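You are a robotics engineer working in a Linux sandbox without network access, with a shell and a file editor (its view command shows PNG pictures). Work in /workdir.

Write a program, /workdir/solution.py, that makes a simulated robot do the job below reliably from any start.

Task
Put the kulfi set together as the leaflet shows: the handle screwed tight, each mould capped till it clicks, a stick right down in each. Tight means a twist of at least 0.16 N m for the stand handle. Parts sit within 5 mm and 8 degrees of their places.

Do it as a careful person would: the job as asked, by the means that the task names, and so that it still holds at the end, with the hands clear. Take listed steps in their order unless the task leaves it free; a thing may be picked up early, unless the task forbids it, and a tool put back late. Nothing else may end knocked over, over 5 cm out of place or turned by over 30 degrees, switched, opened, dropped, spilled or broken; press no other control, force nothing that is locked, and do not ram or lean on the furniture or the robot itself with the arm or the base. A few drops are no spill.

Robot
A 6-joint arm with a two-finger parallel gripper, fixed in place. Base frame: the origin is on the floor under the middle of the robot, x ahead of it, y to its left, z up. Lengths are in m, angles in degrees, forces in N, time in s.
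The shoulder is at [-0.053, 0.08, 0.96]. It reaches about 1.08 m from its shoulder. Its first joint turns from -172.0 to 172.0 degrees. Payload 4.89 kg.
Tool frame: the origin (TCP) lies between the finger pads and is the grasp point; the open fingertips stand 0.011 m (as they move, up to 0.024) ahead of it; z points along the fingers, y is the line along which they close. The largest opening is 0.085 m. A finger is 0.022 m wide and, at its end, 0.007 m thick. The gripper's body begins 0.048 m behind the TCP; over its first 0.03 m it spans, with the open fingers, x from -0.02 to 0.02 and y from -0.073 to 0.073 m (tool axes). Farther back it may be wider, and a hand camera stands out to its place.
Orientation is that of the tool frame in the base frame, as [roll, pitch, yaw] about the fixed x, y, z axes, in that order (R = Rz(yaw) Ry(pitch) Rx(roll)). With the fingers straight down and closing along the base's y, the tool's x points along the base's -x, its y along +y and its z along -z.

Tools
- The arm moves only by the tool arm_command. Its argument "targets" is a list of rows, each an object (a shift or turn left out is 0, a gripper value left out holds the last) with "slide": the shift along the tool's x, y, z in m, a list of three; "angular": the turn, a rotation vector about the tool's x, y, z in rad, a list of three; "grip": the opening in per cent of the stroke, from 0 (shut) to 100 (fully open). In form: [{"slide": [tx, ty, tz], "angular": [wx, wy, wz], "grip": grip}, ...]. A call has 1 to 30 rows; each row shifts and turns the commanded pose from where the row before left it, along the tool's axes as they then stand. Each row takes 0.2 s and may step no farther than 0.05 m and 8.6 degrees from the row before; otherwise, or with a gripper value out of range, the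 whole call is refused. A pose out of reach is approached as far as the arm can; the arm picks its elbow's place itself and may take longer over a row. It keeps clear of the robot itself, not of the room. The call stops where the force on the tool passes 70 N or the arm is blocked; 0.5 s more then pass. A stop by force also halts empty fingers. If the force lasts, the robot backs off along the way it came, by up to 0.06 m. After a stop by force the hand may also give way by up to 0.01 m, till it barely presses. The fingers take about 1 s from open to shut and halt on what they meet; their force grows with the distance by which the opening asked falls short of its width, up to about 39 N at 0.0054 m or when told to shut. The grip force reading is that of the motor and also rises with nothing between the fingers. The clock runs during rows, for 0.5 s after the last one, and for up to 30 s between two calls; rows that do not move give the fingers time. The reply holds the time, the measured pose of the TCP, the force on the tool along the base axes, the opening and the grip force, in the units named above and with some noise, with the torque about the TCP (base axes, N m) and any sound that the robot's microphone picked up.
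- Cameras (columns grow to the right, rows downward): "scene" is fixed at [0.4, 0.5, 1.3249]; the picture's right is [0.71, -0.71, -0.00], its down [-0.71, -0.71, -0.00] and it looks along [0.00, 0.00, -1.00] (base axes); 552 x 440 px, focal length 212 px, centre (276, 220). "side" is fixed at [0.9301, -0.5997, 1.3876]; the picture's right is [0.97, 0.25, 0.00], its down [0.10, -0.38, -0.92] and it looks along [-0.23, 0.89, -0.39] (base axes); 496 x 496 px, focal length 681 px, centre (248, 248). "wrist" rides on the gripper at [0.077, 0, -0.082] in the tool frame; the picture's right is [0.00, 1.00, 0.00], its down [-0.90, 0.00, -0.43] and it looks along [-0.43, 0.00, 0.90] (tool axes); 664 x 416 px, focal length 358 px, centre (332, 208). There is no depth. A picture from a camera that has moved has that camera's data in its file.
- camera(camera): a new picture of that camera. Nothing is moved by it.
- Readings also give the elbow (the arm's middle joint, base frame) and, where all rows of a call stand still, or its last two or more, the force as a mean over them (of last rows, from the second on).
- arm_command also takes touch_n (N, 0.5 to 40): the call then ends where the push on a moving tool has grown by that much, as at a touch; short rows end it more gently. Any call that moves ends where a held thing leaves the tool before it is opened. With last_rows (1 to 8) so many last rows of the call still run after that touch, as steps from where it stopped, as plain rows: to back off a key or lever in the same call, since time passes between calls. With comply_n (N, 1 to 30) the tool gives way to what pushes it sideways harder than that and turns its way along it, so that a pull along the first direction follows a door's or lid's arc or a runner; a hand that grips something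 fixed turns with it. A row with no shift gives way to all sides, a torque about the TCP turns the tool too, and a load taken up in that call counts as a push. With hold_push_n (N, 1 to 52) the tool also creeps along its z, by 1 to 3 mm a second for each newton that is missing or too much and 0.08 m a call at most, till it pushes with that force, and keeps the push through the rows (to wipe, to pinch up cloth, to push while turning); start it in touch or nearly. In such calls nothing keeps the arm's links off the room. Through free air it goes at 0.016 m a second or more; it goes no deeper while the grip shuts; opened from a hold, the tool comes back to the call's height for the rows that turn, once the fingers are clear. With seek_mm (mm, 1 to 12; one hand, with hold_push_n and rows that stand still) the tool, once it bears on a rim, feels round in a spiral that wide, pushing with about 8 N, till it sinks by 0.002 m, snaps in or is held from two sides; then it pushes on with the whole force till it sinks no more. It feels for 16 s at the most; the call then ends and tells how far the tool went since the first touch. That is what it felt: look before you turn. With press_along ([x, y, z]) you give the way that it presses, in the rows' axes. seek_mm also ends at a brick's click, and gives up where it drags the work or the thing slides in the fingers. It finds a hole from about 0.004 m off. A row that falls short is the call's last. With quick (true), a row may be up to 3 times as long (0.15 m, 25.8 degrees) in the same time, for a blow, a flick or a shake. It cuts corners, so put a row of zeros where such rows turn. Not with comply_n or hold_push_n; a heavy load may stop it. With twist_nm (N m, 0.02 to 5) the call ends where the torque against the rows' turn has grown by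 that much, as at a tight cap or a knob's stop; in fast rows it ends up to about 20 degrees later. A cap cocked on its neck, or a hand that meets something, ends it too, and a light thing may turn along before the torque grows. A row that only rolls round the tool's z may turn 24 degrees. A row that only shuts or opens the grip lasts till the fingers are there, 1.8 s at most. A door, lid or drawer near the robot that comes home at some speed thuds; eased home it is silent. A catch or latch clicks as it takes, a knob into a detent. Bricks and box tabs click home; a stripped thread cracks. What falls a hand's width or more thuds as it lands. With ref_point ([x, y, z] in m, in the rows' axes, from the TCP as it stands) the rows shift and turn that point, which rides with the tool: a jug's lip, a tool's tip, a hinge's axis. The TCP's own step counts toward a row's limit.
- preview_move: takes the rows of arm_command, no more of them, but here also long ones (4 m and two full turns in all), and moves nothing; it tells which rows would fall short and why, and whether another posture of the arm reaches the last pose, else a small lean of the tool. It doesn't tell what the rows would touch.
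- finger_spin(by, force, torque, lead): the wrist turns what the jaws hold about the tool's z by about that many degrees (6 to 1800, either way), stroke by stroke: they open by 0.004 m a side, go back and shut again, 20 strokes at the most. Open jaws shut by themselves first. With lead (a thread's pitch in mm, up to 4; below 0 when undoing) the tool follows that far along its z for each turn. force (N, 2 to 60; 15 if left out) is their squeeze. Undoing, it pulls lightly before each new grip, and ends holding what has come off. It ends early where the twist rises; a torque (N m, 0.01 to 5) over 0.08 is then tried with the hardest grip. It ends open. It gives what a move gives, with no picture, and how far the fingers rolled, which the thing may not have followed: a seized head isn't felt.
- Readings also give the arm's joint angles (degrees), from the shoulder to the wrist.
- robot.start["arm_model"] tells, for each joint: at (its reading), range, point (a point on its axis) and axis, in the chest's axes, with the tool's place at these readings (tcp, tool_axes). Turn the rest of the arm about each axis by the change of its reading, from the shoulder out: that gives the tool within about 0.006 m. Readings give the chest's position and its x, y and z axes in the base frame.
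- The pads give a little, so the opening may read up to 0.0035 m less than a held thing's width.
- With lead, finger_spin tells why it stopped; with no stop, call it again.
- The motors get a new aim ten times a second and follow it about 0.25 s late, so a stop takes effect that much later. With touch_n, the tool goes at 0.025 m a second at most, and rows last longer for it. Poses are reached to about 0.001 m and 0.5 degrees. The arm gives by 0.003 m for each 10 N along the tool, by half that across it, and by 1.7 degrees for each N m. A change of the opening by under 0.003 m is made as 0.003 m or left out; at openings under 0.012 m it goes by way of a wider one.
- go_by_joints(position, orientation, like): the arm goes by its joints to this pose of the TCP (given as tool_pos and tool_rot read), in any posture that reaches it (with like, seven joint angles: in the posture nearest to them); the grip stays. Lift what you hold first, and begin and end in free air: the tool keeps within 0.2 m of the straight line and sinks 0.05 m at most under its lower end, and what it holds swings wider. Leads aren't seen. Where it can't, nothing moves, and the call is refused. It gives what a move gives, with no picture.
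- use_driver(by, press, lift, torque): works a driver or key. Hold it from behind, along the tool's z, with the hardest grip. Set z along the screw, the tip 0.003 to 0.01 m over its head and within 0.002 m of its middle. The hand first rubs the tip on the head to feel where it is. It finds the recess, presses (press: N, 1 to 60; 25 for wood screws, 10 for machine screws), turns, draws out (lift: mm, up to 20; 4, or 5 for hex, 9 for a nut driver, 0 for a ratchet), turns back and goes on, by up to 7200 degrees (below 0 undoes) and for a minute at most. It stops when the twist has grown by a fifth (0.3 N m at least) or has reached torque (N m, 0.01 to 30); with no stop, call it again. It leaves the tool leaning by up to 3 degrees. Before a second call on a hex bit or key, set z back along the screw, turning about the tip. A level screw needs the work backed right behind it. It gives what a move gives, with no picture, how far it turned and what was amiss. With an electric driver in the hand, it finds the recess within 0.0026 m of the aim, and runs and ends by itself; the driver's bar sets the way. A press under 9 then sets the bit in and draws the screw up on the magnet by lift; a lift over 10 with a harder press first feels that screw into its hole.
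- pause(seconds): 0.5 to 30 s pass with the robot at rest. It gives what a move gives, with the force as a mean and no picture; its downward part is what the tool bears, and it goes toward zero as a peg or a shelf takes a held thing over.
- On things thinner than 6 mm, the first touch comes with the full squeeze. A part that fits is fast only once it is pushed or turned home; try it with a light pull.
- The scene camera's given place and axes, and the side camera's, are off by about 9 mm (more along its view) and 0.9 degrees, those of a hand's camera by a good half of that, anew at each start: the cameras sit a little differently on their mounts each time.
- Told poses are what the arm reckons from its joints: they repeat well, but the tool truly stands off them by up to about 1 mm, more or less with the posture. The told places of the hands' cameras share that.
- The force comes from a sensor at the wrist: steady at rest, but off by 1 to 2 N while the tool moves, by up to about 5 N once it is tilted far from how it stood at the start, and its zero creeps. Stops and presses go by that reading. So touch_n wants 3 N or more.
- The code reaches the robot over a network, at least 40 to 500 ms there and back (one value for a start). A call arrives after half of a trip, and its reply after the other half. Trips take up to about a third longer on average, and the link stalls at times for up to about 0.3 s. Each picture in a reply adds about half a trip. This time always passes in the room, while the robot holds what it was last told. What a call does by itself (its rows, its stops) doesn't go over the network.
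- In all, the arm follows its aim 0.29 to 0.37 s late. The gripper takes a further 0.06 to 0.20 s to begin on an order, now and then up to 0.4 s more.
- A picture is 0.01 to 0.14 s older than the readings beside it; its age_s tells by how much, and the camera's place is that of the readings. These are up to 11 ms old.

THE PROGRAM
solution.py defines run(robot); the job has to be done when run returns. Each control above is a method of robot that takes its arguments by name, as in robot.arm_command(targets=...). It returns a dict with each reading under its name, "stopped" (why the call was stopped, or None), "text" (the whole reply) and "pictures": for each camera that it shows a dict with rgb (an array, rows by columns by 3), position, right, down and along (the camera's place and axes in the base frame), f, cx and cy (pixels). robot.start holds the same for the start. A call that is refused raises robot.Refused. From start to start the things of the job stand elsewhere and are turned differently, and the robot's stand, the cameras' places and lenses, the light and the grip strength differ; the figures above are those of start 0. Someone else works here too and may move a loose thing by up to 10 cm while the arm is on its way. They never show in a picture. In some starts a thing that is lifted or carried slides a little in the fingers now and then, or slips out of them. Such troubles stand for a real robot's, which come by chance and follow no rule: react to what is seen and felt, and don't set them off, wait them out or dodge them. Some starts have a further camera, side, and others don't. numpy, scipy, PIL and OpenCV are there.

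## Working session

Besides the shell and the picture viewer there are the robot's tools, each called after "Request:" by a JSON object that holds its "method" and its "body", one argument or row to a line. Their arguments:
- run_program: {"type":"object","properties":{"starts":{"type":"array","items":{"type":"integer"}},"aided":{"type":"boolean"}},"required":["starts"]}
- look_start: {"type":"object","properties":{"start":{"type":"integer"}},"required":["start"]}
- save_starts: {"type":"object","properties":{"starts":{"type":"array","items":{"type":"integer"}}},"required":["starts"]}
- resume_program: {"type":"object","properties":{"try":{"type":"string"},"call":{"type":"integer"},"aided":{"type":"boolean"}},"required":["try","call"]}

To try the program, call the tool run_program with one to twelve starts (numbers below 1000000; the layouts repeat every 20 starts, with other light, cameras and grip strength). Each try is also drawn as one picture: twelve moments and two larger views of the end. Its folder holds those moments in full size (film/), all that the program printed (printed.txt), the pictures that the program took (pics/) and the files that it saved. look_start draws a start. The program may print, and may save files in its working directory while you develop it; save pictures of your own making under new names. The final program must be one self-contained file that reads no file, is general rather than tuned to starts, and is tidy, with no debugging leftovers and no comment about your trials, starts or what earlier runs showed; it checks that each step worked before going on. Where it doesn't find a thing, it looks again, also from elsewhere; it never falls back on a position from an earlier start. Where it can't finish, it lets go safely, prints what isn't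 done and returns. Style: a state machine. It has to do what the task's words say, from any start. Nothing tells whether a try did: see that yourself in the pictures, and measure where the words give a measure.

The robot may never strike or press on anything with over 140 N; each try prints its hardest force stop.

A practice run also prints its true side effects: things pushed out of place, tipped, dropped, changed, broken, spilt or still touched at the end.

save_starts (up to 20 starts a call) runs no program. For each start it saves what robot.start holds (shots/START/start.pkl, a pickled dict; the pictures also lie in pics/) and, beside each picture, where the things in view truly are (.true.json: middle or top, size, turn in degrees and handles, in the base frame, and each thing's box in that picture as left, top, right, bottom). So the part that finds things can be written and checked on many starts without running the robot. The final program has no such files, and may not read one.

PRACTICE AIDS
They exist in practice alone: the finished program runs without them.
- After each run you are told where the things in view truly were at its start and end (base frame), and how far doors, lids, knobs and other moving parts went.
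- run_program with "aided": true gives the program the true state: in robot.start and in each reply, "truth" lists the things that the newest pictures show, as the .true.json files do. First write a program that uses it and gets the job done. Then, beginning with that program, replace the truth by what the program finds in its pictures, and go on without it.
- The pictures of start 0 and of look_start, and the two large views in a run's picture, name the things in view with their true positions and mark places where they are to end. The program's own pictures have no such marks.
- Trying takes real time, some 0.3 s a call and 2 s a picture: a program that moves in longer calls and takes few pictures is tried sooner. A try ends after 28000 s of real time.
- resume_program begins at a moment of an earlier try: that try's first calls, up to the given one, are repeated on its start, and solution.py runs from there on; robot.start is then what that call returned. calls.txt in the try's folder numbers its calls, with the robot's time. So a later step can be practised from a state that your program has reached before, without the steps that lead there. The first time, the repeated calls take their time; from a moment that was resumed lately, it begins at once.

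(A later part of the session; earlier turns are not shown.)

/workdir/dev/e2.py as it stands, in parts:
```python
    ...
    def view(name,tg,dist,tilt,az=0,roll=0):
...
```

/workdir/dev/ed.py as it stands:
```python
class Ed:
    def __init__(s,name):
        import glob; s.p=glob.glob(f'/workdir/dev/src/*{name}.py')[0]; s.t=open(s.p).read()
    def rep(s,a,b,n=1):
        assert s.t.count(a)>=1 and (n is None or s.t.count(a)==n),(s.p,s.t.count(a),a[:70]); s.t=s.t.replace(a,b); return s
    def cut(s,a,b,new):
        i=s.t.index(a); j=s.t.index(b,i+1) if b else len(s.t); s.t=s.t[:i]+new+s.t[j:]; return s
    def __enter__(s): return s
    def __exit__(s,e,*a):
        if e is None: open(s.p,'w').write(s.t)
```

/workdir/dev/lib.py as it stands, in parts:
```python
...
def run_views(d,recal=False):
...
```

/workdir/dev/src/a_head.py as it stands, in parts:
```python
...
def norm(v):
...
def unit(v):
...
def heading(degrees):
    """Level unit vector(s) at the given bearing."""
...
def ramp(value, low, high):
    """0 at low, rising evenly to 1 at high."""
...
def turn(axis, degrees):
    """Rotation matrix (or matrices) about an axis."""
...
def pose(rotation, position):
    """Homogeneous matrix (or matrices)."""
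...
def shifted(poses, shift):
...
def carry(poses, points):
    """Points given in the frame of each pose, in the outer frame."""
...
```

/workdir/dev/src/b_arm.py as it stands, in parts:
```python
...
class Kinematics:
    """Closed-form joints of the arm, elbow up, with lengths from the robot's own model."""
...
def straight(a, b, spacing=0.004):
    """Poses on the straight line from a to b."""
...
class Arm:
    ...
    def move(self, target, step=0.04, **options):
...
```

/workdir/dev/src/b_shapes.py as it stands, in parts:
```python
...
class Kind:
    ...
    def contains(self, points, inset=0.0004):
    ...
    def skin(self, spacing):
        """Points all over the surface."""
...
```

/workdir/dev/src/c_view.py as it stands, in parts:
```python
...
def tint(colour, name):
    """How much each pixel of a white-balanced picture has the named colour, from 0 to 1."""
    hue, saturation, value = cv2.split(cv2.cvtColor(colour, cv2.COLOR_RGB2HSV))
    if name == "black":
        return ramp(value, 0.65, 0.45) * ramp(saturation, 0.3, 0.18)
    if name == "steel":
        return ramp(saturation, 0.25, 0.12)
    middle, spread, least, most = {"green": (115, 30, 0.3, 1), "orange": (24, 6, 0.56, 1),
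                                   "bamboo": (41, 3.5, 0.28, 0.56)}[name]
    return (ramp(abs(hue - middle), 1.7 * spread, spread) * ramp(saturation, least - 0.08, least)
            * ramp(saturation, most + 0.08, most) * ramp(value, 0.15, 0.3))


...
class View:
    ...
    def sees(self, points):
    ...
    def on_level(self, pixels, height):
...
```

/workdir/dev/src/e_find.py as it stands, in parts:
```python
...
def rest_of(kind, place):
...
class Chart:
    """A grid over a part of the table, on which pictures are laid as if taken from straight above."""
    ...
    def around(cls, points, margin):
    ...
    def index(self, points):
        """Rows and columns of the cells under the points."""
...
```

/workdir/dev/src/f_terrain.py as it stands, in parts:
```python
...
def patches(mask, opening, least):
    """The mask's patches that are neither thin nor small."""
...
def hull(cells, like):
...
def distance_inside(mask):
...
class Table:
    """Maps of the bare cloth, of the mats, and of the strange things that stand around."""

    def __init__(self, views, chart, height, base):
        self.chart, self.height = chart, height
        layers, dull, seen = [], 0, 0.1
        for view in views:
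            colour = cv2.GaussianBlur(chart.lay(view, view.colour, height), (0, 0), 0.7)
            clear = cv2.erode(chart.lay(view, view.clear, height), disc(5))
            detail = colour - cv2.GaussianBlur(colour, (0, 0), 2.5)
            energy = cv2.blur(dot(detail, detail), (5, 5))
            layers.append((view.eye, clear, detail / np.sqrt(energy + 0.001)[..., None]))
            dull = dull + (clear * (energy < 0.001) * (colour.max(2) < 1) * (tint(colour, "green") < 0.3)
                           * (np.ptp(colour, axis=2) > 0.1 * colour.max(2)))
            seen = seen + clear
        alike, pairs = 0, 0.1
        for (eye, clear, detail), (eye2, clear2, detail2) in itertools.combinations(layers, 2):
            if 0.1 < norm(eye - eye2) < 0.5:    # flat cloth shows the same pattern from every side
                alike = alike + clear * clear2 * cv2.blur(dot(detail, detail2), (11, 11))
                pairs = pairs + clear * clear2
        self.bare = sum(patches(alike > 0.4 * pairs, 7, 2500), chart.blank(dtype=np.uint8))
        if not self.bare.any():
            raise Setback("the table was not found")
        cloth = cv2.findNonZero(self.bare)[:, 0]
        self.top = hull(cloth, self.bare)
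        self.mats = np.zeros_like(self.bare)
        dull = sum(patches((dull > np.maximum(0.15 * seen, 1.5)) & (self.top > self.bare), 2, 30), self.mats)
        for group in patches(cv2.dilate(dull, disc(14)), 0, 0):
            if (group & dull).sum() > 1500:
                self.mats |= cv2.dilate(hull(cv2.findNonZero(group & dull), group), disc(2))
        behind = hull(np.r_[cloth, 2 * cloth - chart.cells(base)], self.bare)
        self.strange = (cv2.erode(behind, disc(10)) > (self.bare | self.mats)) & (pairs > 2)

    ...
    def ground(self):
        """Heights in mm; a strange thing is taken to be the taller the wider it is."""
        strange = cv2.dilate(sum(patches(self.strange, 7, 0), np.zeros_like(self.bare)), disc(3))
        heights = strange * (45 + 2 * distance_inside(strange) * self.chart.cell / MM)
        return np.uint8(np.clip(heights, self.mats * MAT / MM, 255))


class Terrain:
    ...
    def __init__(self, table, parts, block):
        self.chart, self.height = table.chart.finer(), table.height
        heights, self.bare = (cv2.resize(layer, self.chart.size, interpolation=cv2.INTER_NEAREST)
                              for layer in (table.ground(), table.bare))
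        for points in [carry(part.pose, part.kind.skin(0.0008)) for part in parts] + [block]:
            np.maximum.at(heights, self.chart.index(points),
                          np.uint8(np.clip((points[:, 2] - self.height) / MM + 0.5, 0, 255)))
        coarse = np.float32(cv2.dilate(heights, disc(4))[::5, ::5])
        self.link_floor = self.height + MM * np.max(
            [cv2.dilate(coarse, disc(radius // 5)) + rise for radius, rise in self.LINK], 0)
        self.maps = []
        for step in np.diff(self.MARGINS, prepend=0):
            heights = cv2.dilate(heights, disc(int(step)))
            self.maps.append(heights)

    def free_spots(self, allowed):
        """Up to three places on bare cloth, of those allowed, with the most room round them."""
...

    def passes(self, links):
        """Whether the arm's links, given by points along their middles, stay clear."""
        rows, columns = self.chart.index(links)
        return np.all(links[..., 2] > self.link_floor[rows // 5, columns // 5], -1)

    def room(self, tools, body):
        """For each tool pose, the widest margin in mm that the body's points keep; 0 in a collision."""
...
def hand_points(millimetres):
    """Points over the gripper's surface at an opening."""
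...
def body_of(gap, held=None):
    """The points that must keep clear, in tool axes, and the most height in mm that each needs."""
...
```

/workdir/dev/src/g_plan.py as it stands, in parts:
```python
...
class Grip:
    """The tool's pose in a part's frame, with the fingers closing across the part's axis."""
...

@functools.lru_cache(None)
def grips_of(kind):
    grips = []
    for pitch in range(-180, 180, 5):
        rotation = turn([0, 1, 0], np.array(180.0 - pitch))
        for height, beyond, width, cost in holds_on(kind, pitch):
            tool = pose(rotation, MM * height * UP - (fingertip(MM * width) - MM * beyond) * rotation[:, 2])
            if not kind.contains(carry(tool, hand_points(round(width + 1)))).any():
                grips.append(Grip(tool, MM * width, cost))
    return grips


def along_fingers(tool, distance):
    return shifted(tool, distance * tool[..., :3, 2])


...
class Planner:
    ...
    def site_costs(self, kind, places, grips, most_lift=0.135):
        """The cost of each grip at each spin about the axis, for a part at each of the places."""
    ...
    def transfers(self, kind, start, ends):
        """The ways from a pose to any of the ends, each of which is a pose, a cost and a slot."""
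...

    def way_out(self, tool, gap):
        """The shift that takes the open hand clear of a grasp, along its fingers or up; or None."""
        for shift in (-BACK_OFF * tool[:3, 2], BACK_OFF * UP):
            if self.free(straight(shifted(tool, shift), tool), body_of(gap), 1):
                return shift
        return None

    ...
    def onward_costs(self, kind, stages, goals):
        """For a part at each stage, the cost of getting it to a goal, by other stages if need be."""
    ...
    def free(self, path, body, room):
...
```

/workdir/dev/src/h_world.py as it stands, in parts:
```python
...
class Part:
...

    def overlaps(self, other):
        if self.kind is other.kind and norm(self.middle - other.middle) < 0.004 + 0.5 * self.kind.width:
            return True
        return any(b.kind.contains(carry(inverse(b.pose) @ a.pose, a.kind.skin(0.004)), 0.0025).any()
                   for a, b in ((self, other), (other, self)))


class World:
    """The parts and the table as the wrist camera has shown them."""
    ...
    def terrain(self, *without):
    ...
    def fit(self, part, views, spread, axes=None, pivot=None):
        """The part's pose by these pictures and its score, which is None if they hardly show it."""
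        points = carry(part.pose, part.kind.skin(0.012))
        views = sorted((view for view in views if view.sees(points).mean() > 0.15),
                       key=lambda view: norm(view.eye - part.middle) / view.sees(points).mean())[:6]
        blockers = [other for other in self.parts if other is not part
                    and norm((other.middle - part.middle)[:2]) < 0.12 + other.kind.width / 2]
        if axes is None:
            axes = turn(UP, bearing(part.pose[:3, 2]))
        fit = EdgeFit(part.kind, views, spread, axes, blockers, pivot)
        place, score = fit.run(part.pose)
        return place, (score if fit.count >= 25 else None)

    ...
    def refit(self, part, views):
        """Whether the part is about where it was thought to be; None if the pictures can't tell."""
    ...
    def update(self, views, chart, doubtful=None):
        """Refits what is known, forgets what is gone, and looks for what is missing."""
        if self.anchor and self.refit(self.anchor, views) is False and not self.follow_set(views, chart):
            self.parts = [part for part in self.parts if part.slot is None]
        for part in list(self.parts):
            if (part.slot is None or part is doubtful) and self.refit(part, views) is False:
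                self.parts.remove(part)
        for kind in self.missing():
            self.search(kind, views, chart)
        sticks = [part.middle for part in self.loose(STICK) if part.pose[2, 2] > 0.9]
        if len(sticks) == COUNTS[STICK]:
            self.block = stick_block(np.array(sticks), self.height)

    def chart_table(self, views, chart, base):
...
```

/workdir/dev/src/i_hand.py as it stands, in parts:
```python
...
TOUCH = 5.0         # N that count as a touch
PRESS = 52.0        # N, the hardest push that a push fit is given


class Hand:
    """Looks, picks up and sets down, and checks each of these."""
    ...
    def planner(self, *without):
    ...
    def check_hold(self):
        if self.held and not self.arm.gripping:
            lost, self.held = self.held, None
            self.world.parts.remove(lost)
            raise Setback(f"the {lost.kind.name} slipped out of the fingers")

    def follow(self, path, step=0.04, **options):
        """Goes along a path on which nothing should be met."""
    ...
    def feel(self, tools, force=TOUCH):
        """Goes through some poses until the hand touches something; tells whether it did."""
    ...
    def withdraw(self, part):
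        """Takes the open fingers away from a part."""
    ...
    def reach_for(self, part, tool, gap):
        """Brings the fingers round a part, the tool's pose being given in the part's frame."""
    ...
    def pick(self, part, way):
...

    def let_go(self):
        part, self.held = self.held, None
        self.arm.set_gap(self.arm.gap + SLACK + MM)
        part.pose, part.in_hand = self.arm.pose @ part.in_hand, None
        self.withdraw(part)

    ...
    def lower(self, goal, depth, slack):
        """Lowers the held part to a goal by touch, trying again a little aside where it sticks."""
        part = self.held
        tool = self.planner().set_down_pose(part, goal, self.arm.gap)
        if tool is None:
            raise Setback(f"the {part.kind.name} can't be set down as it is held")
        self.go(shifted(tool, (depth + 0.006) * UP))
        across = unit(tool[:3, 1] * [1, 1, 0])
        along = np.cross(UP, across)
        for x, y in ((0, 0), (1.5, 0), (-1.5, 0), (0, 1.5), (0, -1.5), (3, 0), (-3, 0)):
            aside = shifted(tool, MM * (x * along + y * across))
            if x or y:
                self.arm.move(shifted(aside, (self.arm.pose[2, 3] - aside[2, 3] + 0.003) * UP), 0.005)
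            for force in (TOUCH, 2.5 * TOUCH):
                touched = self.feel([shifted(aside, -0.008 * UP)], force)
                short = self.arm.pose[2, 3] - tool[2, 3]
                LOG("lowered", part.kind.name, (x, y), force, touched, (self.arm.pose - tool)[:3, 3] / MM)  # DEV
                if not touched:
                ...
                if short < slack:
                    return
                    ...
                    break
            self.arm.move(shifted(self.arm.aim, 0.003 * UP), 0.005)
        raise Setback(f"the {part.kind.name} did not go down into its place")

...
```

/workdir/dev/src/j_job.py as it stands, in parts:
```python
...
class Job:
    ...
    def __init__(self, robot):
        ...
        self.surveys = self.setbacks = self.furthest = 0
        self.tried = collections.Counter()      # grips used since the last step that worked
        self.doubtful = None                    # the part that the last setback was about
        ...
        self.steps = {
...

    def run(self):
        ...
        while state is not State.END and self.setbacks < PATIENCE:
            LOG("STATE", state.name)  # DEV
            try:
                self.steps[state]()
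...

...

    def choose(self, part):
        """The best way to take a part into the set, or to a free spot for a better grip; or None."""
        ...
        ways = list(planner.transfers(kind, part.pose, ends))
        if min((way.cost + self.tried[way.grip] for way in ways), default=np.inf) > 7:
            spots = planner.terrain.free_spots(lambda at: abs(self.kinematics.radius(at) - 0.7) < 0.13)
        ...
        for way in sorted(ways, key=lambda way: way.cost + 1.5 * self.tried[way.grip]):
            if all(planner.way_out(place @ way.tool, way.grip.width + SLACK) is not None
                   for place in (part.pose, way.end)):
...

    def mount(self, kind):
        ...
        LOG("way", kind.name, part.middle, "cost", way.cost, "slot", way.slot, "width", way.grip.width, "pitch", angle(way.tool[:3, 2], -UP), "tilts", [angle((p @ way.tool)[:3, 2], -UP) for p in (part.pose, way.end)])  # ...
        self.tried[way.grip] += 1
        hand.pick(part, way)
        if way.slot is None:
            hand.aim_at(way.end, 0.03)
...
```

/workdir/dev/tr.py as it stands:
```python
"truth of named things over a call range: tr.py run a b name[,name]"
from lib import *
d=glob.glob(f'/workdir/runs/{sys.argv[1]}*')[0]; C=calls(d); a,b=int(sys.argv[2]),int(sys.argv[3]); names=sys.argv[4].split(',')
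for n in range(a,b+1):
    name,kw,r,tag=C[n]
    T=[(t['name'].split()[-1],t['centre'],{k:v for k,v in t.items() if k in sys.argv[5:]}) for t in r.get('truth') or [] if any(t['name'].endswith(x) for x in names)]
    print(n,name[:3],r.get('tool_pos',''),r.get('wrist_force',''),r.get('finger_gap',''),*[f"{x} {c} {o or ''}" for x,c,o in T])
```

View /workdir/v/s.png

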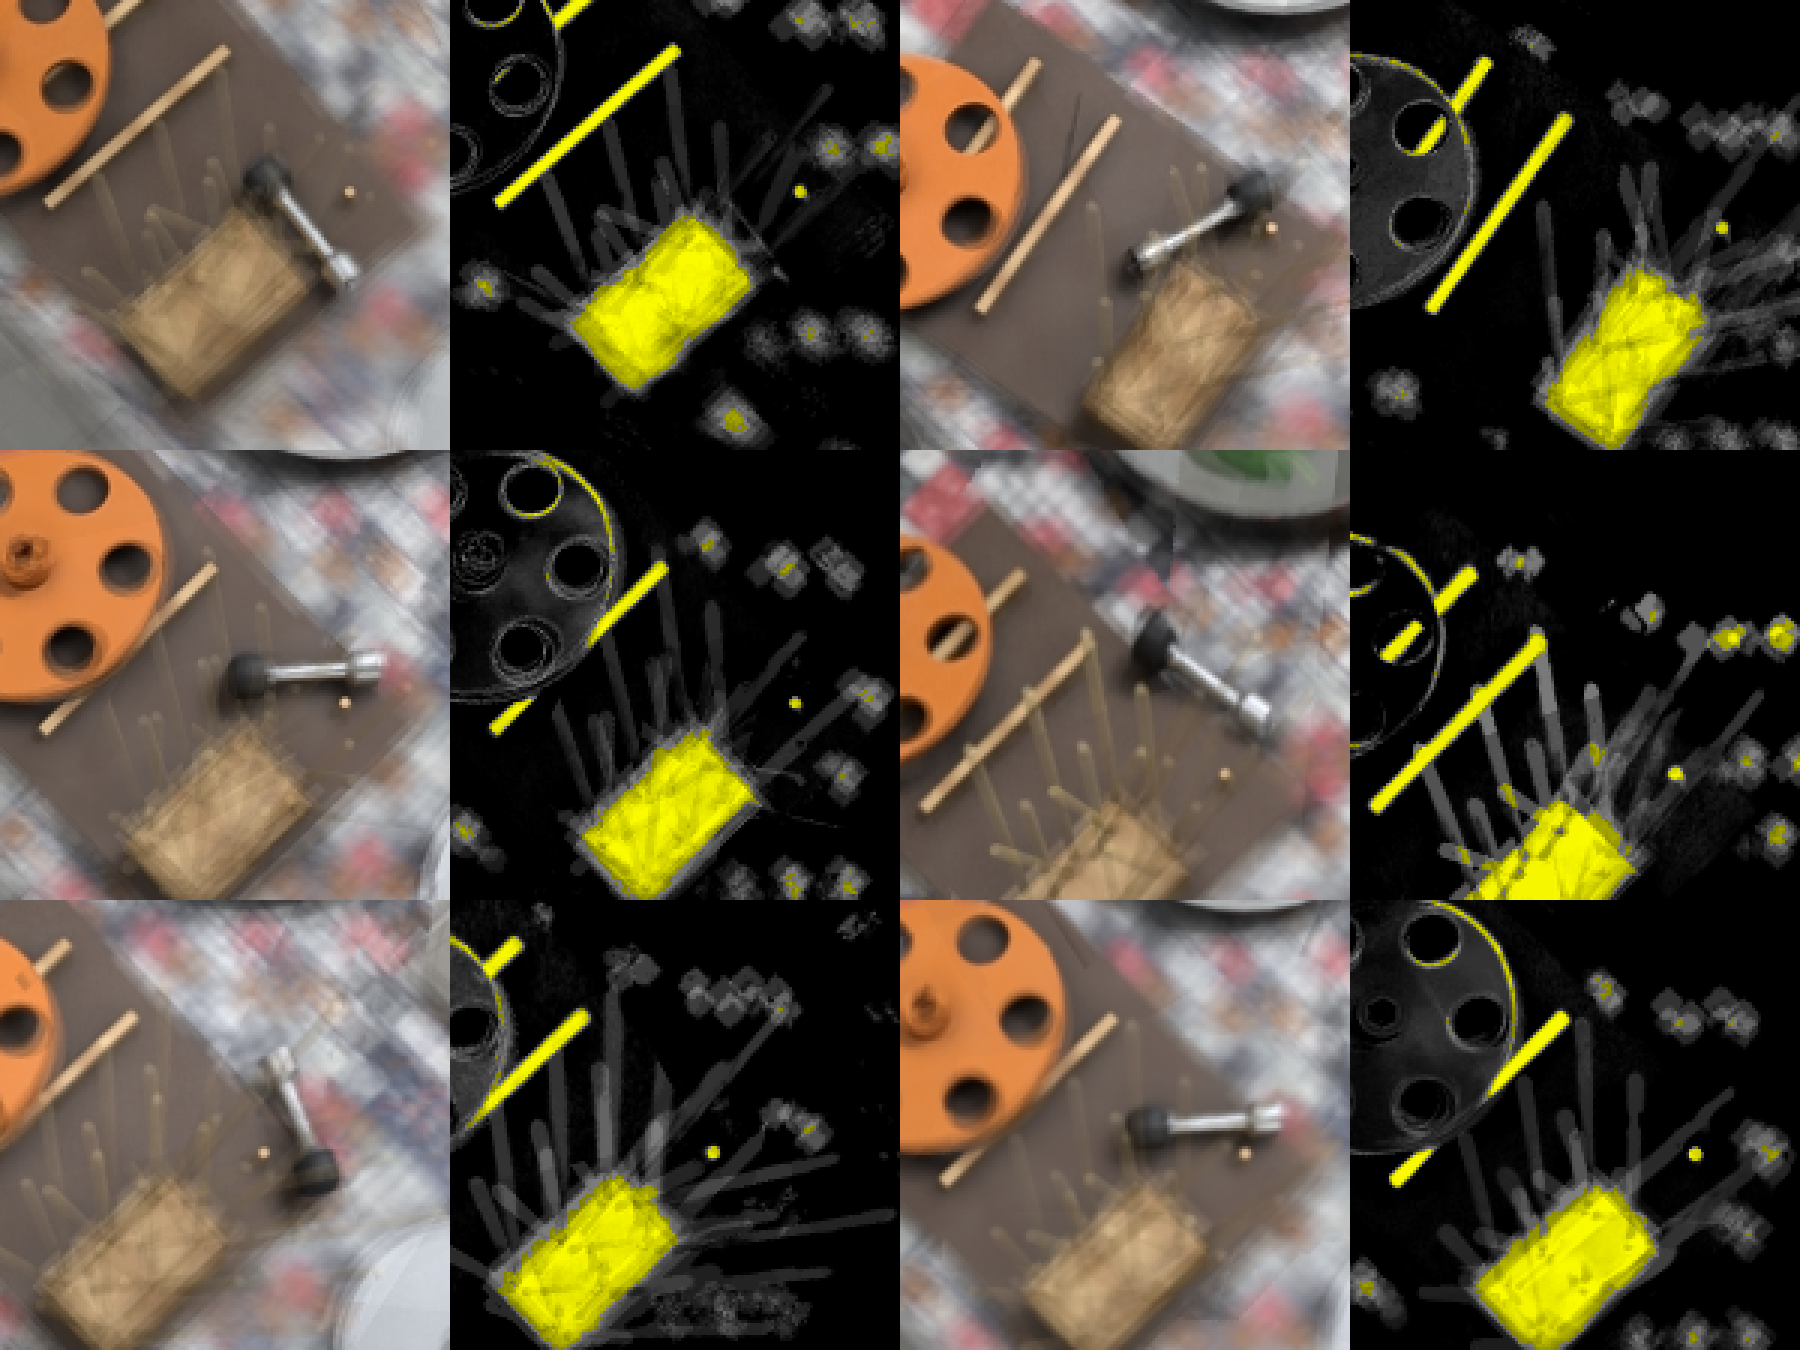

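```bash
cd /workdir/dev; export OMP_NUM_THREADS=1 OPENBLAS_NUM_THREADS=1; python tr.py 013_start140 408 437 stick | awk '{print $1,$2,$3,$4,$5; for(i=1;i<=NF;i++) if($i=="stick") printf "%s%s%s ",$(i+1),$(i+2),$(i+3); print ""}' | paste - - | sed -n '1p;3,6p;13p;18p;30p' | cut -c1-220
python - <<'E'
from ed import Ed
with Ed('view') as e:
    e.rep('''    middle, spread, least, most = {"green": (115, 30, 0.3, 1), "orange": (24, 6, 0.56, 1),
                                   "bamboo": (41, 3.5, 0.28, 0.56)}[name]
    return (ramp(abs(hue - middle), 1.7 * spread, spread) * ramp(saturation, least - 0.08, least)
            * ramp(saturation, most + 0.08, most) * ramp(value, 0.15, 0.3))''',
'''    middle, spread, least, most, light = {
        "green": (115, 30, 0.3, 1, 0.3), "orange": (24, 6, 0.56, 1, 0.3),
        "bamboo": (41, 3.5, 0.28, 0.56, 0.3), "wood": (33, 9, 0.28, 0.58, 0.85)}[name]
    return (ramp(abs(hue - middle), 1.7 * spread, spread) * ramp(saturation, least - 0.08, least)
            * ramp(saturation, most + 0.08, most) * ramp(value, light - 0.15, light))''')
with Ed('terrain') as e:
    e.rep('''    """Maps of the bare cloth, of the mats, and of the strange things that stand around."""
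''','''    """Maps of the bare cloth, of the mats, and of the strange things that stand around."""

    RACK = 0.020    # height of the wooden pegs and battens on the mats
''')
    e.rep("layers, dull, seen = [], 0, 0.1","layers, dull, wood, seen = [], 0, 0, 0.1")
    e.rep('''            seen = seen + clear
''','''            wood = wood + clear * chart.lay(view, view.layer(tint, "wood"), height + self.RACK)
            seen = seen + clear
''')
    e.rep('''        behind = hull(''','''        self.racks = self.mats & (wood > 0.7 * seen)
        self.top = hull(cv2.findNonZero(self.bare | self.mats), self.bare)
        behind = hull(''')
    e.rep('''        self.top = hull(cloth, self.bare)
        self.mats = np.zeros_like(self.bare)
        dull = sum(patches((dull > np.maximum(0.15 * seen, 1.5)) & (self.top > self.bare), 2, 30), self.mats)''',
'''        covered = hull(cloth, self.bare) > self.bare
        self.mats = np.zeros_like(self.bare)
        dull = sum(patches((dull > np.maximum(0.15 * seen, 1.5)) & covered, 2, 30), self.mats)''')
    e.rep("np.uint8(np.clip(heights, self.mats * MAT / MM, 255))","np.uint8(np.clip(heights, np.maximum(self.mats * MAT, self.racks * self.RACK) / MM, 255))")
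    e.rep('''        heights, self.bare = (cv2.resize(layer, self.chart.size, interpolation=cv2.INTER_NEAREST)
                              for layer in (table.ground(), table.bare))''','''        heights, self.bare, self.top = (cv2.resize(layer, self.chart.size, interpolation=cv2.INTER_NEAREST)
                                        for layer in (table.ground(), table.bare, table.top))''')
    e.rep('''    def passes(self, links):''','''    def bears(self, points):
        """Whether all the points are over the table, and not near its edge."""
        return distance_inside(self.top)[self.chart.index(points)].min() * self.chart.cell > 0.02

    def passes(self, links):''')
with Ed('plan') as e:
    e.rep('''def along_fingers(''','''@functools.lru_cache(None)
def hooks():
    """Poses of the shut fingertips just over the handle's shaft, between its two shoulders."""
    found = []
    for pitch, roll in itertools.product(range(50, 131, 10), (0, 75, 90, 105, 180, 255, 270, 285)):
        rotation = turn([0, 1, 0], np.array(180.0 - pitch)) @ turn(UP, np.array(float(roll)))
        points = hand_points(0) @ rotation.T
        lowest = points[points[:, 0] > points[:, 0].max() - 0.002]
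        tool = pose(rotation, [-0.0055 - lowest[:, 0].max(), 0, 0.045] - lowest.mean(0) * [0, 1, 1])
        if not HANDLE.contains(carry(tool, hand_points(0)), 0).any():
            found.append(Grip(tool, 0.0, 0.5 * (roll % 90 > 0)))
    return found


def along_fingers(''')
    e.rep('''    def way_out(''','''    def drags(self, start, ends):
        """The ways to draw a lying handle lengthwise to any of the ends, each a pose and a cost."""
        first, *lasts = self.site_costs(HANDLE, np.stack([start] + [end for end, _ in ends]), hooks())
        first[:, (start @ SPINS)[:, 2, 0] > -0.85] = np.inf      # the hook has to come from above
        core = HANDLE.skin(0.003) * [0.6, 0.6, 1]
        for (end, extra), last in zip(ends, lasts):
            slide = self.terrain.room(straight(start, end), (core, np.ones(len(core))))
            if slide.min() < 1 or not self.terrain.bears(carry(end, core)):
                continue
            costs = first + last + [[hook.cost] for hook in hooks()] + extra
            for k, spin in zip(*np.unravel_index(np.argsort(costs, None)[:12], costs.shape)):
                tool = SPINS[spin] @ hooks()[k].tool
                if np.isfinite(costs[k, spin]) and self.free(straight(start @ tool, end @ tool), body_of(0), 1):
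                    yield Way(costs[k, spin], hooks()[k], tool, end, None)
                    break

    def way_out(''')
with Ed('hand') as e:
    e.rep('''    def let_go(self):''','''    def drag(self, handle, way):
        """Draws the lying handle along by one of its shoulders."""
        self.reach_for(handle, way.tool, 0)
        shift, before = (way.end - handle.pose)[:3, 3], self.arm.pose
        play = 0.014 * unit(shift)
        self.feel([shifted(self.arm.aim, shift + play)], 2.5 * TOUCH)
        handle.pose = shifted(handle.pose, (self.arm.pose - before)[:3, 3] * [1, 1, 0] - play)
        self.arm.move(shifted(self.arm.aim, -play / 2), 0.005)
        self.withdraw(handle)

    def let_go(self):''')
    e.cut('''        across = unit(tool[:3, 1] * [1, 1, 0])''','''            for force in''','''        for offset in PROBES:
            aside = shifted(tool, offset)
            if offset.any():
                above = shifted(self.arm.aim, 0.003 * UP)
                self.arm.follow(np.stack([self.arm.aim, above, shifted(aside, (above - aside)[2, 3] * UP)]), 0.002)
''')
    e.rep('''            self.arm.move(shifted(self.arm.aim, 0.003 * UP), 0.005)
        raise Setback''','''        raise Setback''')
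    e.rep("part.kind.name, (x, y), force","part.kind.name, offset / MM, force")
    e.rep('''PRESS = 52.0        # N, the hardest push that a push fit is given
''','''PRESS = 52.0        # N, the hardest push that a push fit is given
PROBES = [MM * radius * heading(direction)      # offsets at which a part is offered to its place
          for radius, step in ((0, 360), (1.4, 60), (2.7, 30)) for direction in np.arange(0.0, 360, step)]
''')
with Ed('job') as e:
    e.cut('''        if min((way.cost + self.tried[way.grip]''','''            if all(planner.way_out''','''        if min(map(self.doubt, ways), default=np.inf) > 7:
            ways += self.detours(planner, part, [goal for goal, _ in goals])
        for way in sorted(ways, key=self.doubt):
''')
    e.rep('''    def choose(self, part):''','''    def doubt(self, way):
        """A way's cost, raised if its like has been tried in vain."""
        return way.cost + self.tried[way.grip] + self.tried[way.grip.width]

    def detours(self, planner, part, goals):
        """Ways to first bring a part somewhere else, where it can be gripped better."""
        kind = part.kind
        spots = planner.terrain.free_spots(lambda at: abs(self.kinematics.radius(at) - 0.7) < 0.13)
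        stages = [rest.pose(spot, float(direction)) for spot in spots for rest in RESTS
                  if rest.kind is kind and rest.stage
                  for direction in range(0, 360, 45 if rest.lying else 360)]
        drawn = [shifted(part.pose, sign * length * unit(part.pose[:3, 2] * [1, 1, 0]))
                 for length in (0.02, 0.04, 0.06, 0.08) for sign in (1, -1)
                 if kind is HANDLE and rest_of(kind, part.pose).lying]
        if not stages:
            return
        onward = planner.onward_costs(kind, stages + drawn, goals)
        yield from planner.transfers(kind, part.pose, [(*end, None) for end in zip(stages, onward)])
        if drawn:
            yield from planner.drags(part.pose, list(zip(drawn, np.minimum(onward[len(stages):], 30))))

    def choose(self, part):''')
    e.rep('''        self.tried[way.grip] += 1
        hand.pick(part, way)
''','''        self.tried.update([way.grip, way.grip.width])
        if not way.grip.width:
            hand.drag(part, way)
            return
        hand.pick(part, way)
''')
    e.rep("# grips used since the last step that worked","# grips and widths used since the last step that worked")
E
cat > t24.py <<'E'
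"rebuild the world of a run from its survey, and store it as w<tag>.pkl"
from lib import *
for d in sys.argv[1:]:
    V,h,C=run_views(d); vs=list(V.values())[:18]; kin=Kinematics(C[0][2]); s=int(glob.glob(f'/workdir/runs/{d}*')[0].split('start')[1])
    W=World(h); chart=Chart.around(np.array([v.on_level(v.centre,h) for v in vs]),0.28)
    W.update(vs,chart); W.chart_table(vs,chart,kin.base)
    late=[v for v in V.values() if 60<v.n<100 and s in (128,133)]
    if late: print(W.refit(W.of(HANDLE)[0],late),W.refit(W.of(HANDLE)[0],late),W.of(HANDLE)[0].middle)
    pickle.dump(([(p.kind.name,p.pose,p.slot) for p in W.parts],W.table.__dict__|{'chart':chart.__dict__},W.block,h),open(f'/workdir/v/w{s}.pkl','wb'))
E
(python t24.py 013_start128; python t13.py [128]) & (python t24.py 013_start133; python t13.py [133]); wait
```

```text
408 arm [0.6266, 0.6815, 0.9412]	[0.305,0.684,0.83] [0.334,0.712,0.83] [0.363,0.74,0.83] [0.332,0.657,0.83] [0.638,0.692,0.833] [0.389,0.713,0.83] 
410 arm [0.3534, 0.673, 0.9409]	[0.305,0.684,0.83] [0.334,0.712,0.83] [0.363,0.74,0.83] [0.332,0.657,0.83] [0.638,0.692,0.833] [0.389,0.713,0.83] 
411 arm [0.3539, 0.6731, 0.9376]	[0.305,0.684,0.83] [0.334,0.712,0.83] [0.363,0.74,0.83] [0.332,0.657,0.83] [0.638,0.692,0.833] [0.389,0.713,0.83] 
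412 cam stick [0.305, 0.684,	[0.305,0.684,0.83] [0.334,0.712,0.83] [0.363,0.74,0.83] [0.332,0.657,0.83] [0.638,0.692,0.833] [0.389,0.713,0.83] 
413 arm [0.3538, 0.6728, 1.03]	[0.305,0.684,0.83] [0.334,0.712,0.83] [0.363,0.74,0.83] [0.332,0.657,0.83] [0.638,0.692,0.833] [0.389,0.713,0.83] 
420 arm [0.3306, 0.6941, 1.0304]	[0.305,0.684,0.83] [0.334,0.712,0.83] [0.363,0.74,0.83] [0.332,0.657,0.83] [0.638,0.692,0.833] [0.389,0.713,0.83] 
425 arm [0.3906, 0.7078, 0.8949]	[0.305,0.684,0.83] [0.334,0.712,0.83] [0.363,0.74,0.83] [0.332,0.657,0.83] [0.638,0.692,0.833] [0.389,0.713,0.83] 
437 cam stick [0.305, 0.684,	[0.305,0.684,0.83] [0.334,0.712,0.83] [0.363,0.74,0.83] [0.332,0.657,0.83] [0.638,0.692,0.833] [0.581,0.724,0.833] 
True True [0.248 0.799 0.781]
True True [0.31  0.936 0.782]
133 r0.74 | handle c10.2 STAGE88 w0 p90 t18>18 s0.05 | handle c3.9  w10 p80 t10>80 s0.10 40s
128 r0.91 | handle c20.4 STAGE87 w0 p120 t33>33 s0.55 | handle c9.1 STAGE88 w10 p120 t33>32 s0.00 | handle c2.7  w10 p50 t38>50 s0.00 | mould c4.2  w42 p10 t10>10 s0.01 57s
```

```bash
cd /workdir/dev; grep -E 'stick' ../runs/013_start140/log.txt | cut -c1-330 | sed -n '1,32p'; python tr.py 013_start140 121 121 stick
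```

```text
   # search stick 6 [(0.24, 0, array([0.332, 0.657, 0.829])), (0.23, 0, array([0.305, 0.684, 0.829])), (0.22, 1, array([0.36 , 0.685, 0.829])), (0.17, 0, array([0.334, 0.713, 0.829])), (0.17, 0, array([0.363, 0.74 , 0.829])), (0.13, 1, array([0.389, 0.712, 0.829])), (0.0, 1, array([0.304, 0.693, 0.819]))]
   # refit stick None 3 0.5518777629364565 [ 0.216  0.363 -0.196] [ 0.297 -0.161 -0.001]
   # refit stick None 3 0.596413084817919 [-0.2    0.448  0.406] [0.213 0.01  0.001]
   # refit stick None 3 0.5316367263106802 [0.361 0.825 0.097] [ 0.53  -0.229  0.   ]
   # refit stick None 3 0.3972943967232088 [-0.47   0.015  0.552] [0.017 0.136 0.001]
   # refit stick None 3 None [1.243 1.107 0.001] [ 0.276 -0.31  -0.001]
   # refit stick None 3 0.20866238395539174 [-0.026  0.08   0.06 ] [ 0.063 -0.028  0.005]
   # search stick 1 [(0.23, 0, array([0.353, 0.689, 0.829])), (0.08, 0, array([0.366, 0.682, 0.821])), (0.02, 0, array([0.354, 0.649, 0.829])), (0.01, 0, array([0.379, 0.676, 0.829]))]
   # way stick [0.361 0.685 0.829] cost 3.6388529050319196 slot 2 width 0.007 pitch 15.000000000000018 tilts [15.117426619545107, 14.999999999999996]
   # refit stick None 1 0.5640974624000824 [0.147 0.216 0.01 ] [0.185 0.007 0.001]
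   # reached stick [0.362 0.407 0.73 ]
   # refit stick None 1 0.5177392927375674 [ 0.411 -0.368  0.068] [0.231 0.493 0.001]
   # held stick 0.775802051762656 0.7753114470312454 [-0.417  0.165  0.254] [-0.079 -0.292  0.005]
   # lowered stick (0, 0) 5.0 True [ 0.652  0.265 -0.342]
   # refit stick 2 1 0.6180926259002111 [0.691 0.088 0.014] [ 0.015  0.006 -0.   ]
   # way stick [0.353 0.689 0.829] cost 1.3534171104963861 slot 3 width 0.007 pitch 15.000000000000018 tilts [14.975558215192859, 15.000000000000018]
   # refit stick None 1 0.09354196687147093 [0.383 0.178 0.001] [0.056 0.11  0.003]
   # SETBACK the stick is not where it was
   # refit stick None 3 0.5629010155533677 [-0.172  0.039 -0.103] [ 0.147  0.239 -0.   ]
   # refit stick None 3 0.5293442249752419 [ 0.195 -0.478 -0.921] [-0.256 -0.008 -0.   ]
   # refit stick None 3 0.5588976474993292 [ 0.32  -0.415 -0.011] [0.104 0.033 0.001]
   # refit stick None 3 0.5672522521900666 [-0.135 -0.576 -0.013] [-0.061  0.1    0.   ]
   # refit stick 0 3 0.1106070034696697 [ 0.075  2.427 -0.003] [-0.019  0.011 -0.   ]
   # refit stick 1 3 None [ 0.022 -0.548 -0.   ] [0.005 0.002 0.   ]
   # refit stick 3 3 None [0. 0. 0.] [0. 0. 0.]
   # refit stick 4 3 0.16201612898756568 [-1.268 -1.042 -0.939] [ 0.024 -0.023  0.   ]
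   # refit stick 5 3 0.1028247897628906 [0.225 1.393 0.27 ] [-0.019  0.017 -0.   ]
   # search stick 1 [(0.26, 0, array([0.389, 0.713, 0.83 ]))]
   # way stick [0.389 0.713 0.83 ] cost 1.1647898716795193 slot 3 width 0.007 pitch 20.00000000000001 tilts [20.022235718814912, 20.00000000000001]
   # refit stick None 1 0.5362556402625723 [ 0.628  0.295 -0.004] [ 0.16  -0.333 -0.002]
   # reached stick [-0.04   0.362  0.4  ]
   # refit stick None 1 0.532813076971165 [ 0.278  0.092 -0.031] [ 0.004 -0.088 -0.001]
121 cam    stick [0.305, 0.684, 0.83]  stick [0.334, 0.712, 0.83]  stick [0.363, 0.74, 0.83]  stick [0.332, 0.657, 0.83]  stick [0.36, 0.685, 0.83]  stick [0.389, 0.713, 0.83] 
```

```bash
cd /workdir/dev; export OMP_NUM_THREADS=1 OPENBLAS_NUM_THREADS=1; cat build.py; python - <<'E'
from ed import Ed
with Ed('world') as e:
    e.rep("norm(self.middle - other.middle) < 0.004 + 0.5 * self.kind.width:","norm(self.middle - other.middle) < max(0.015, 0.6 * self.kind.width):")
    e.rep('''    def overlaps(self, other):''','''    def shown(self, view):
        """The share of it that lies within a picture and clear of the fingers."""
        return view.sees(carry(self.pose, self.kind.skin(0.012))).mean()

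    def overlaps(self, other):''')
    e.rep('''        points = carry(part.pose, part.kind.skin(0.012))
        views = sorted((view for view in views if view.sees(points).mean() > 0.15),
                       key=lambda view: norm(view.eye - part.middle) / view.sees(points).mean())[:6]''',
'''        views = sorted((view for view in views if part.shown(view) > 0.15),
                       key=lambda view: norm(view.eye - part.middle) / part.shown(view))[:6]''')
    e.rep('''            if (part.slot is None or part is doubtful) and self.refit(part, views) is False:
''','''            in_view = part.slot is None and sum(part.shown(view) for view in views) > 1.7
            if (in_view or part is doubtful) and self.refit(part, views) is False:
''')
with Ed('job') as e:
    e.rep('''            LOG("STATE", state.name)  # DEV
''','''            state = self.hand.robot.checkpoint(self, state); LOG("STATE", state.name)  # DEV
''')
open('rec.py','a').write('''
    def checkpoint(s, job, state):
        import os, zlib
        W=job.world; K={k.name:k for k in COUNTS}
        if s._n==0 and s.start['time']>1 and os.path.exists('/workdir/dev/resume.txt'):
            d=_pickle.loads(zlib.decompress(open(open('/workdir/dev/resume.txt').read().strip(),'rb').read()))
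            W.parts=[Part(K[n],*rest) for n,*rest in d['parts']]; W.mount,W.white,W.height,W.block=d['misc']
            W.table=Table.__new__(Table); W.table.__dict__=d['table']; c=Chart.__new__(Chart); c.__dict__=d['table']['chart']; W.table.chart=c
            job.arm.aim,job.arm.grip=d['arm']; job.surveys=1
            job.hand.held=next((p for p in W.parts if p.in_hand is not None),None); job.hand.origin=d['origin']
            job.doubtful=W.parts[d['doubtful']] if d['doubtful'] is not None else None
            return State[d['state']]
        if W.table is not None:
            d=dict(parts=[(p.kind.name,p.pose,p.slot,p.fast,p.in_hand) for p in W.parts],misc=(W.mount,W.white,W.height,W.block),table=W.table.__dict__|{'chart':W.table.chart.__dict__},
                   arm=(job.arm.aim,job.arm.grip),state=state.name,origin=job.hand.origin,doubtful=W.parts.index(job.doubtful) if job.doubtful in W.parts else None)
            open(f'state{s._n}.z','wb').write(zlib.compress(_pickle.dumps(d),1))
        return state
''')
E
python build.py
```

```text
import glob,sys,re
src=''.join(open(f).read() for f in sorted(glob.glob('/workdir/dev/src/*.py')))
if 'final' in sys.argv:
    src=''.join(l for l in src.splitlines(True) if not l.rstrip().endswith('# DEV'))
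else:
    src+=open('/workdir/dev/rec.py').read()
    for extra in sys.argv[1:]: src+='\n'+open(extra).read()
compile(src,'solution.py','exec'); open('/workdir/solution.py','w').write(src); print(len(src.splitlines()),'lines')
1953 lines
```

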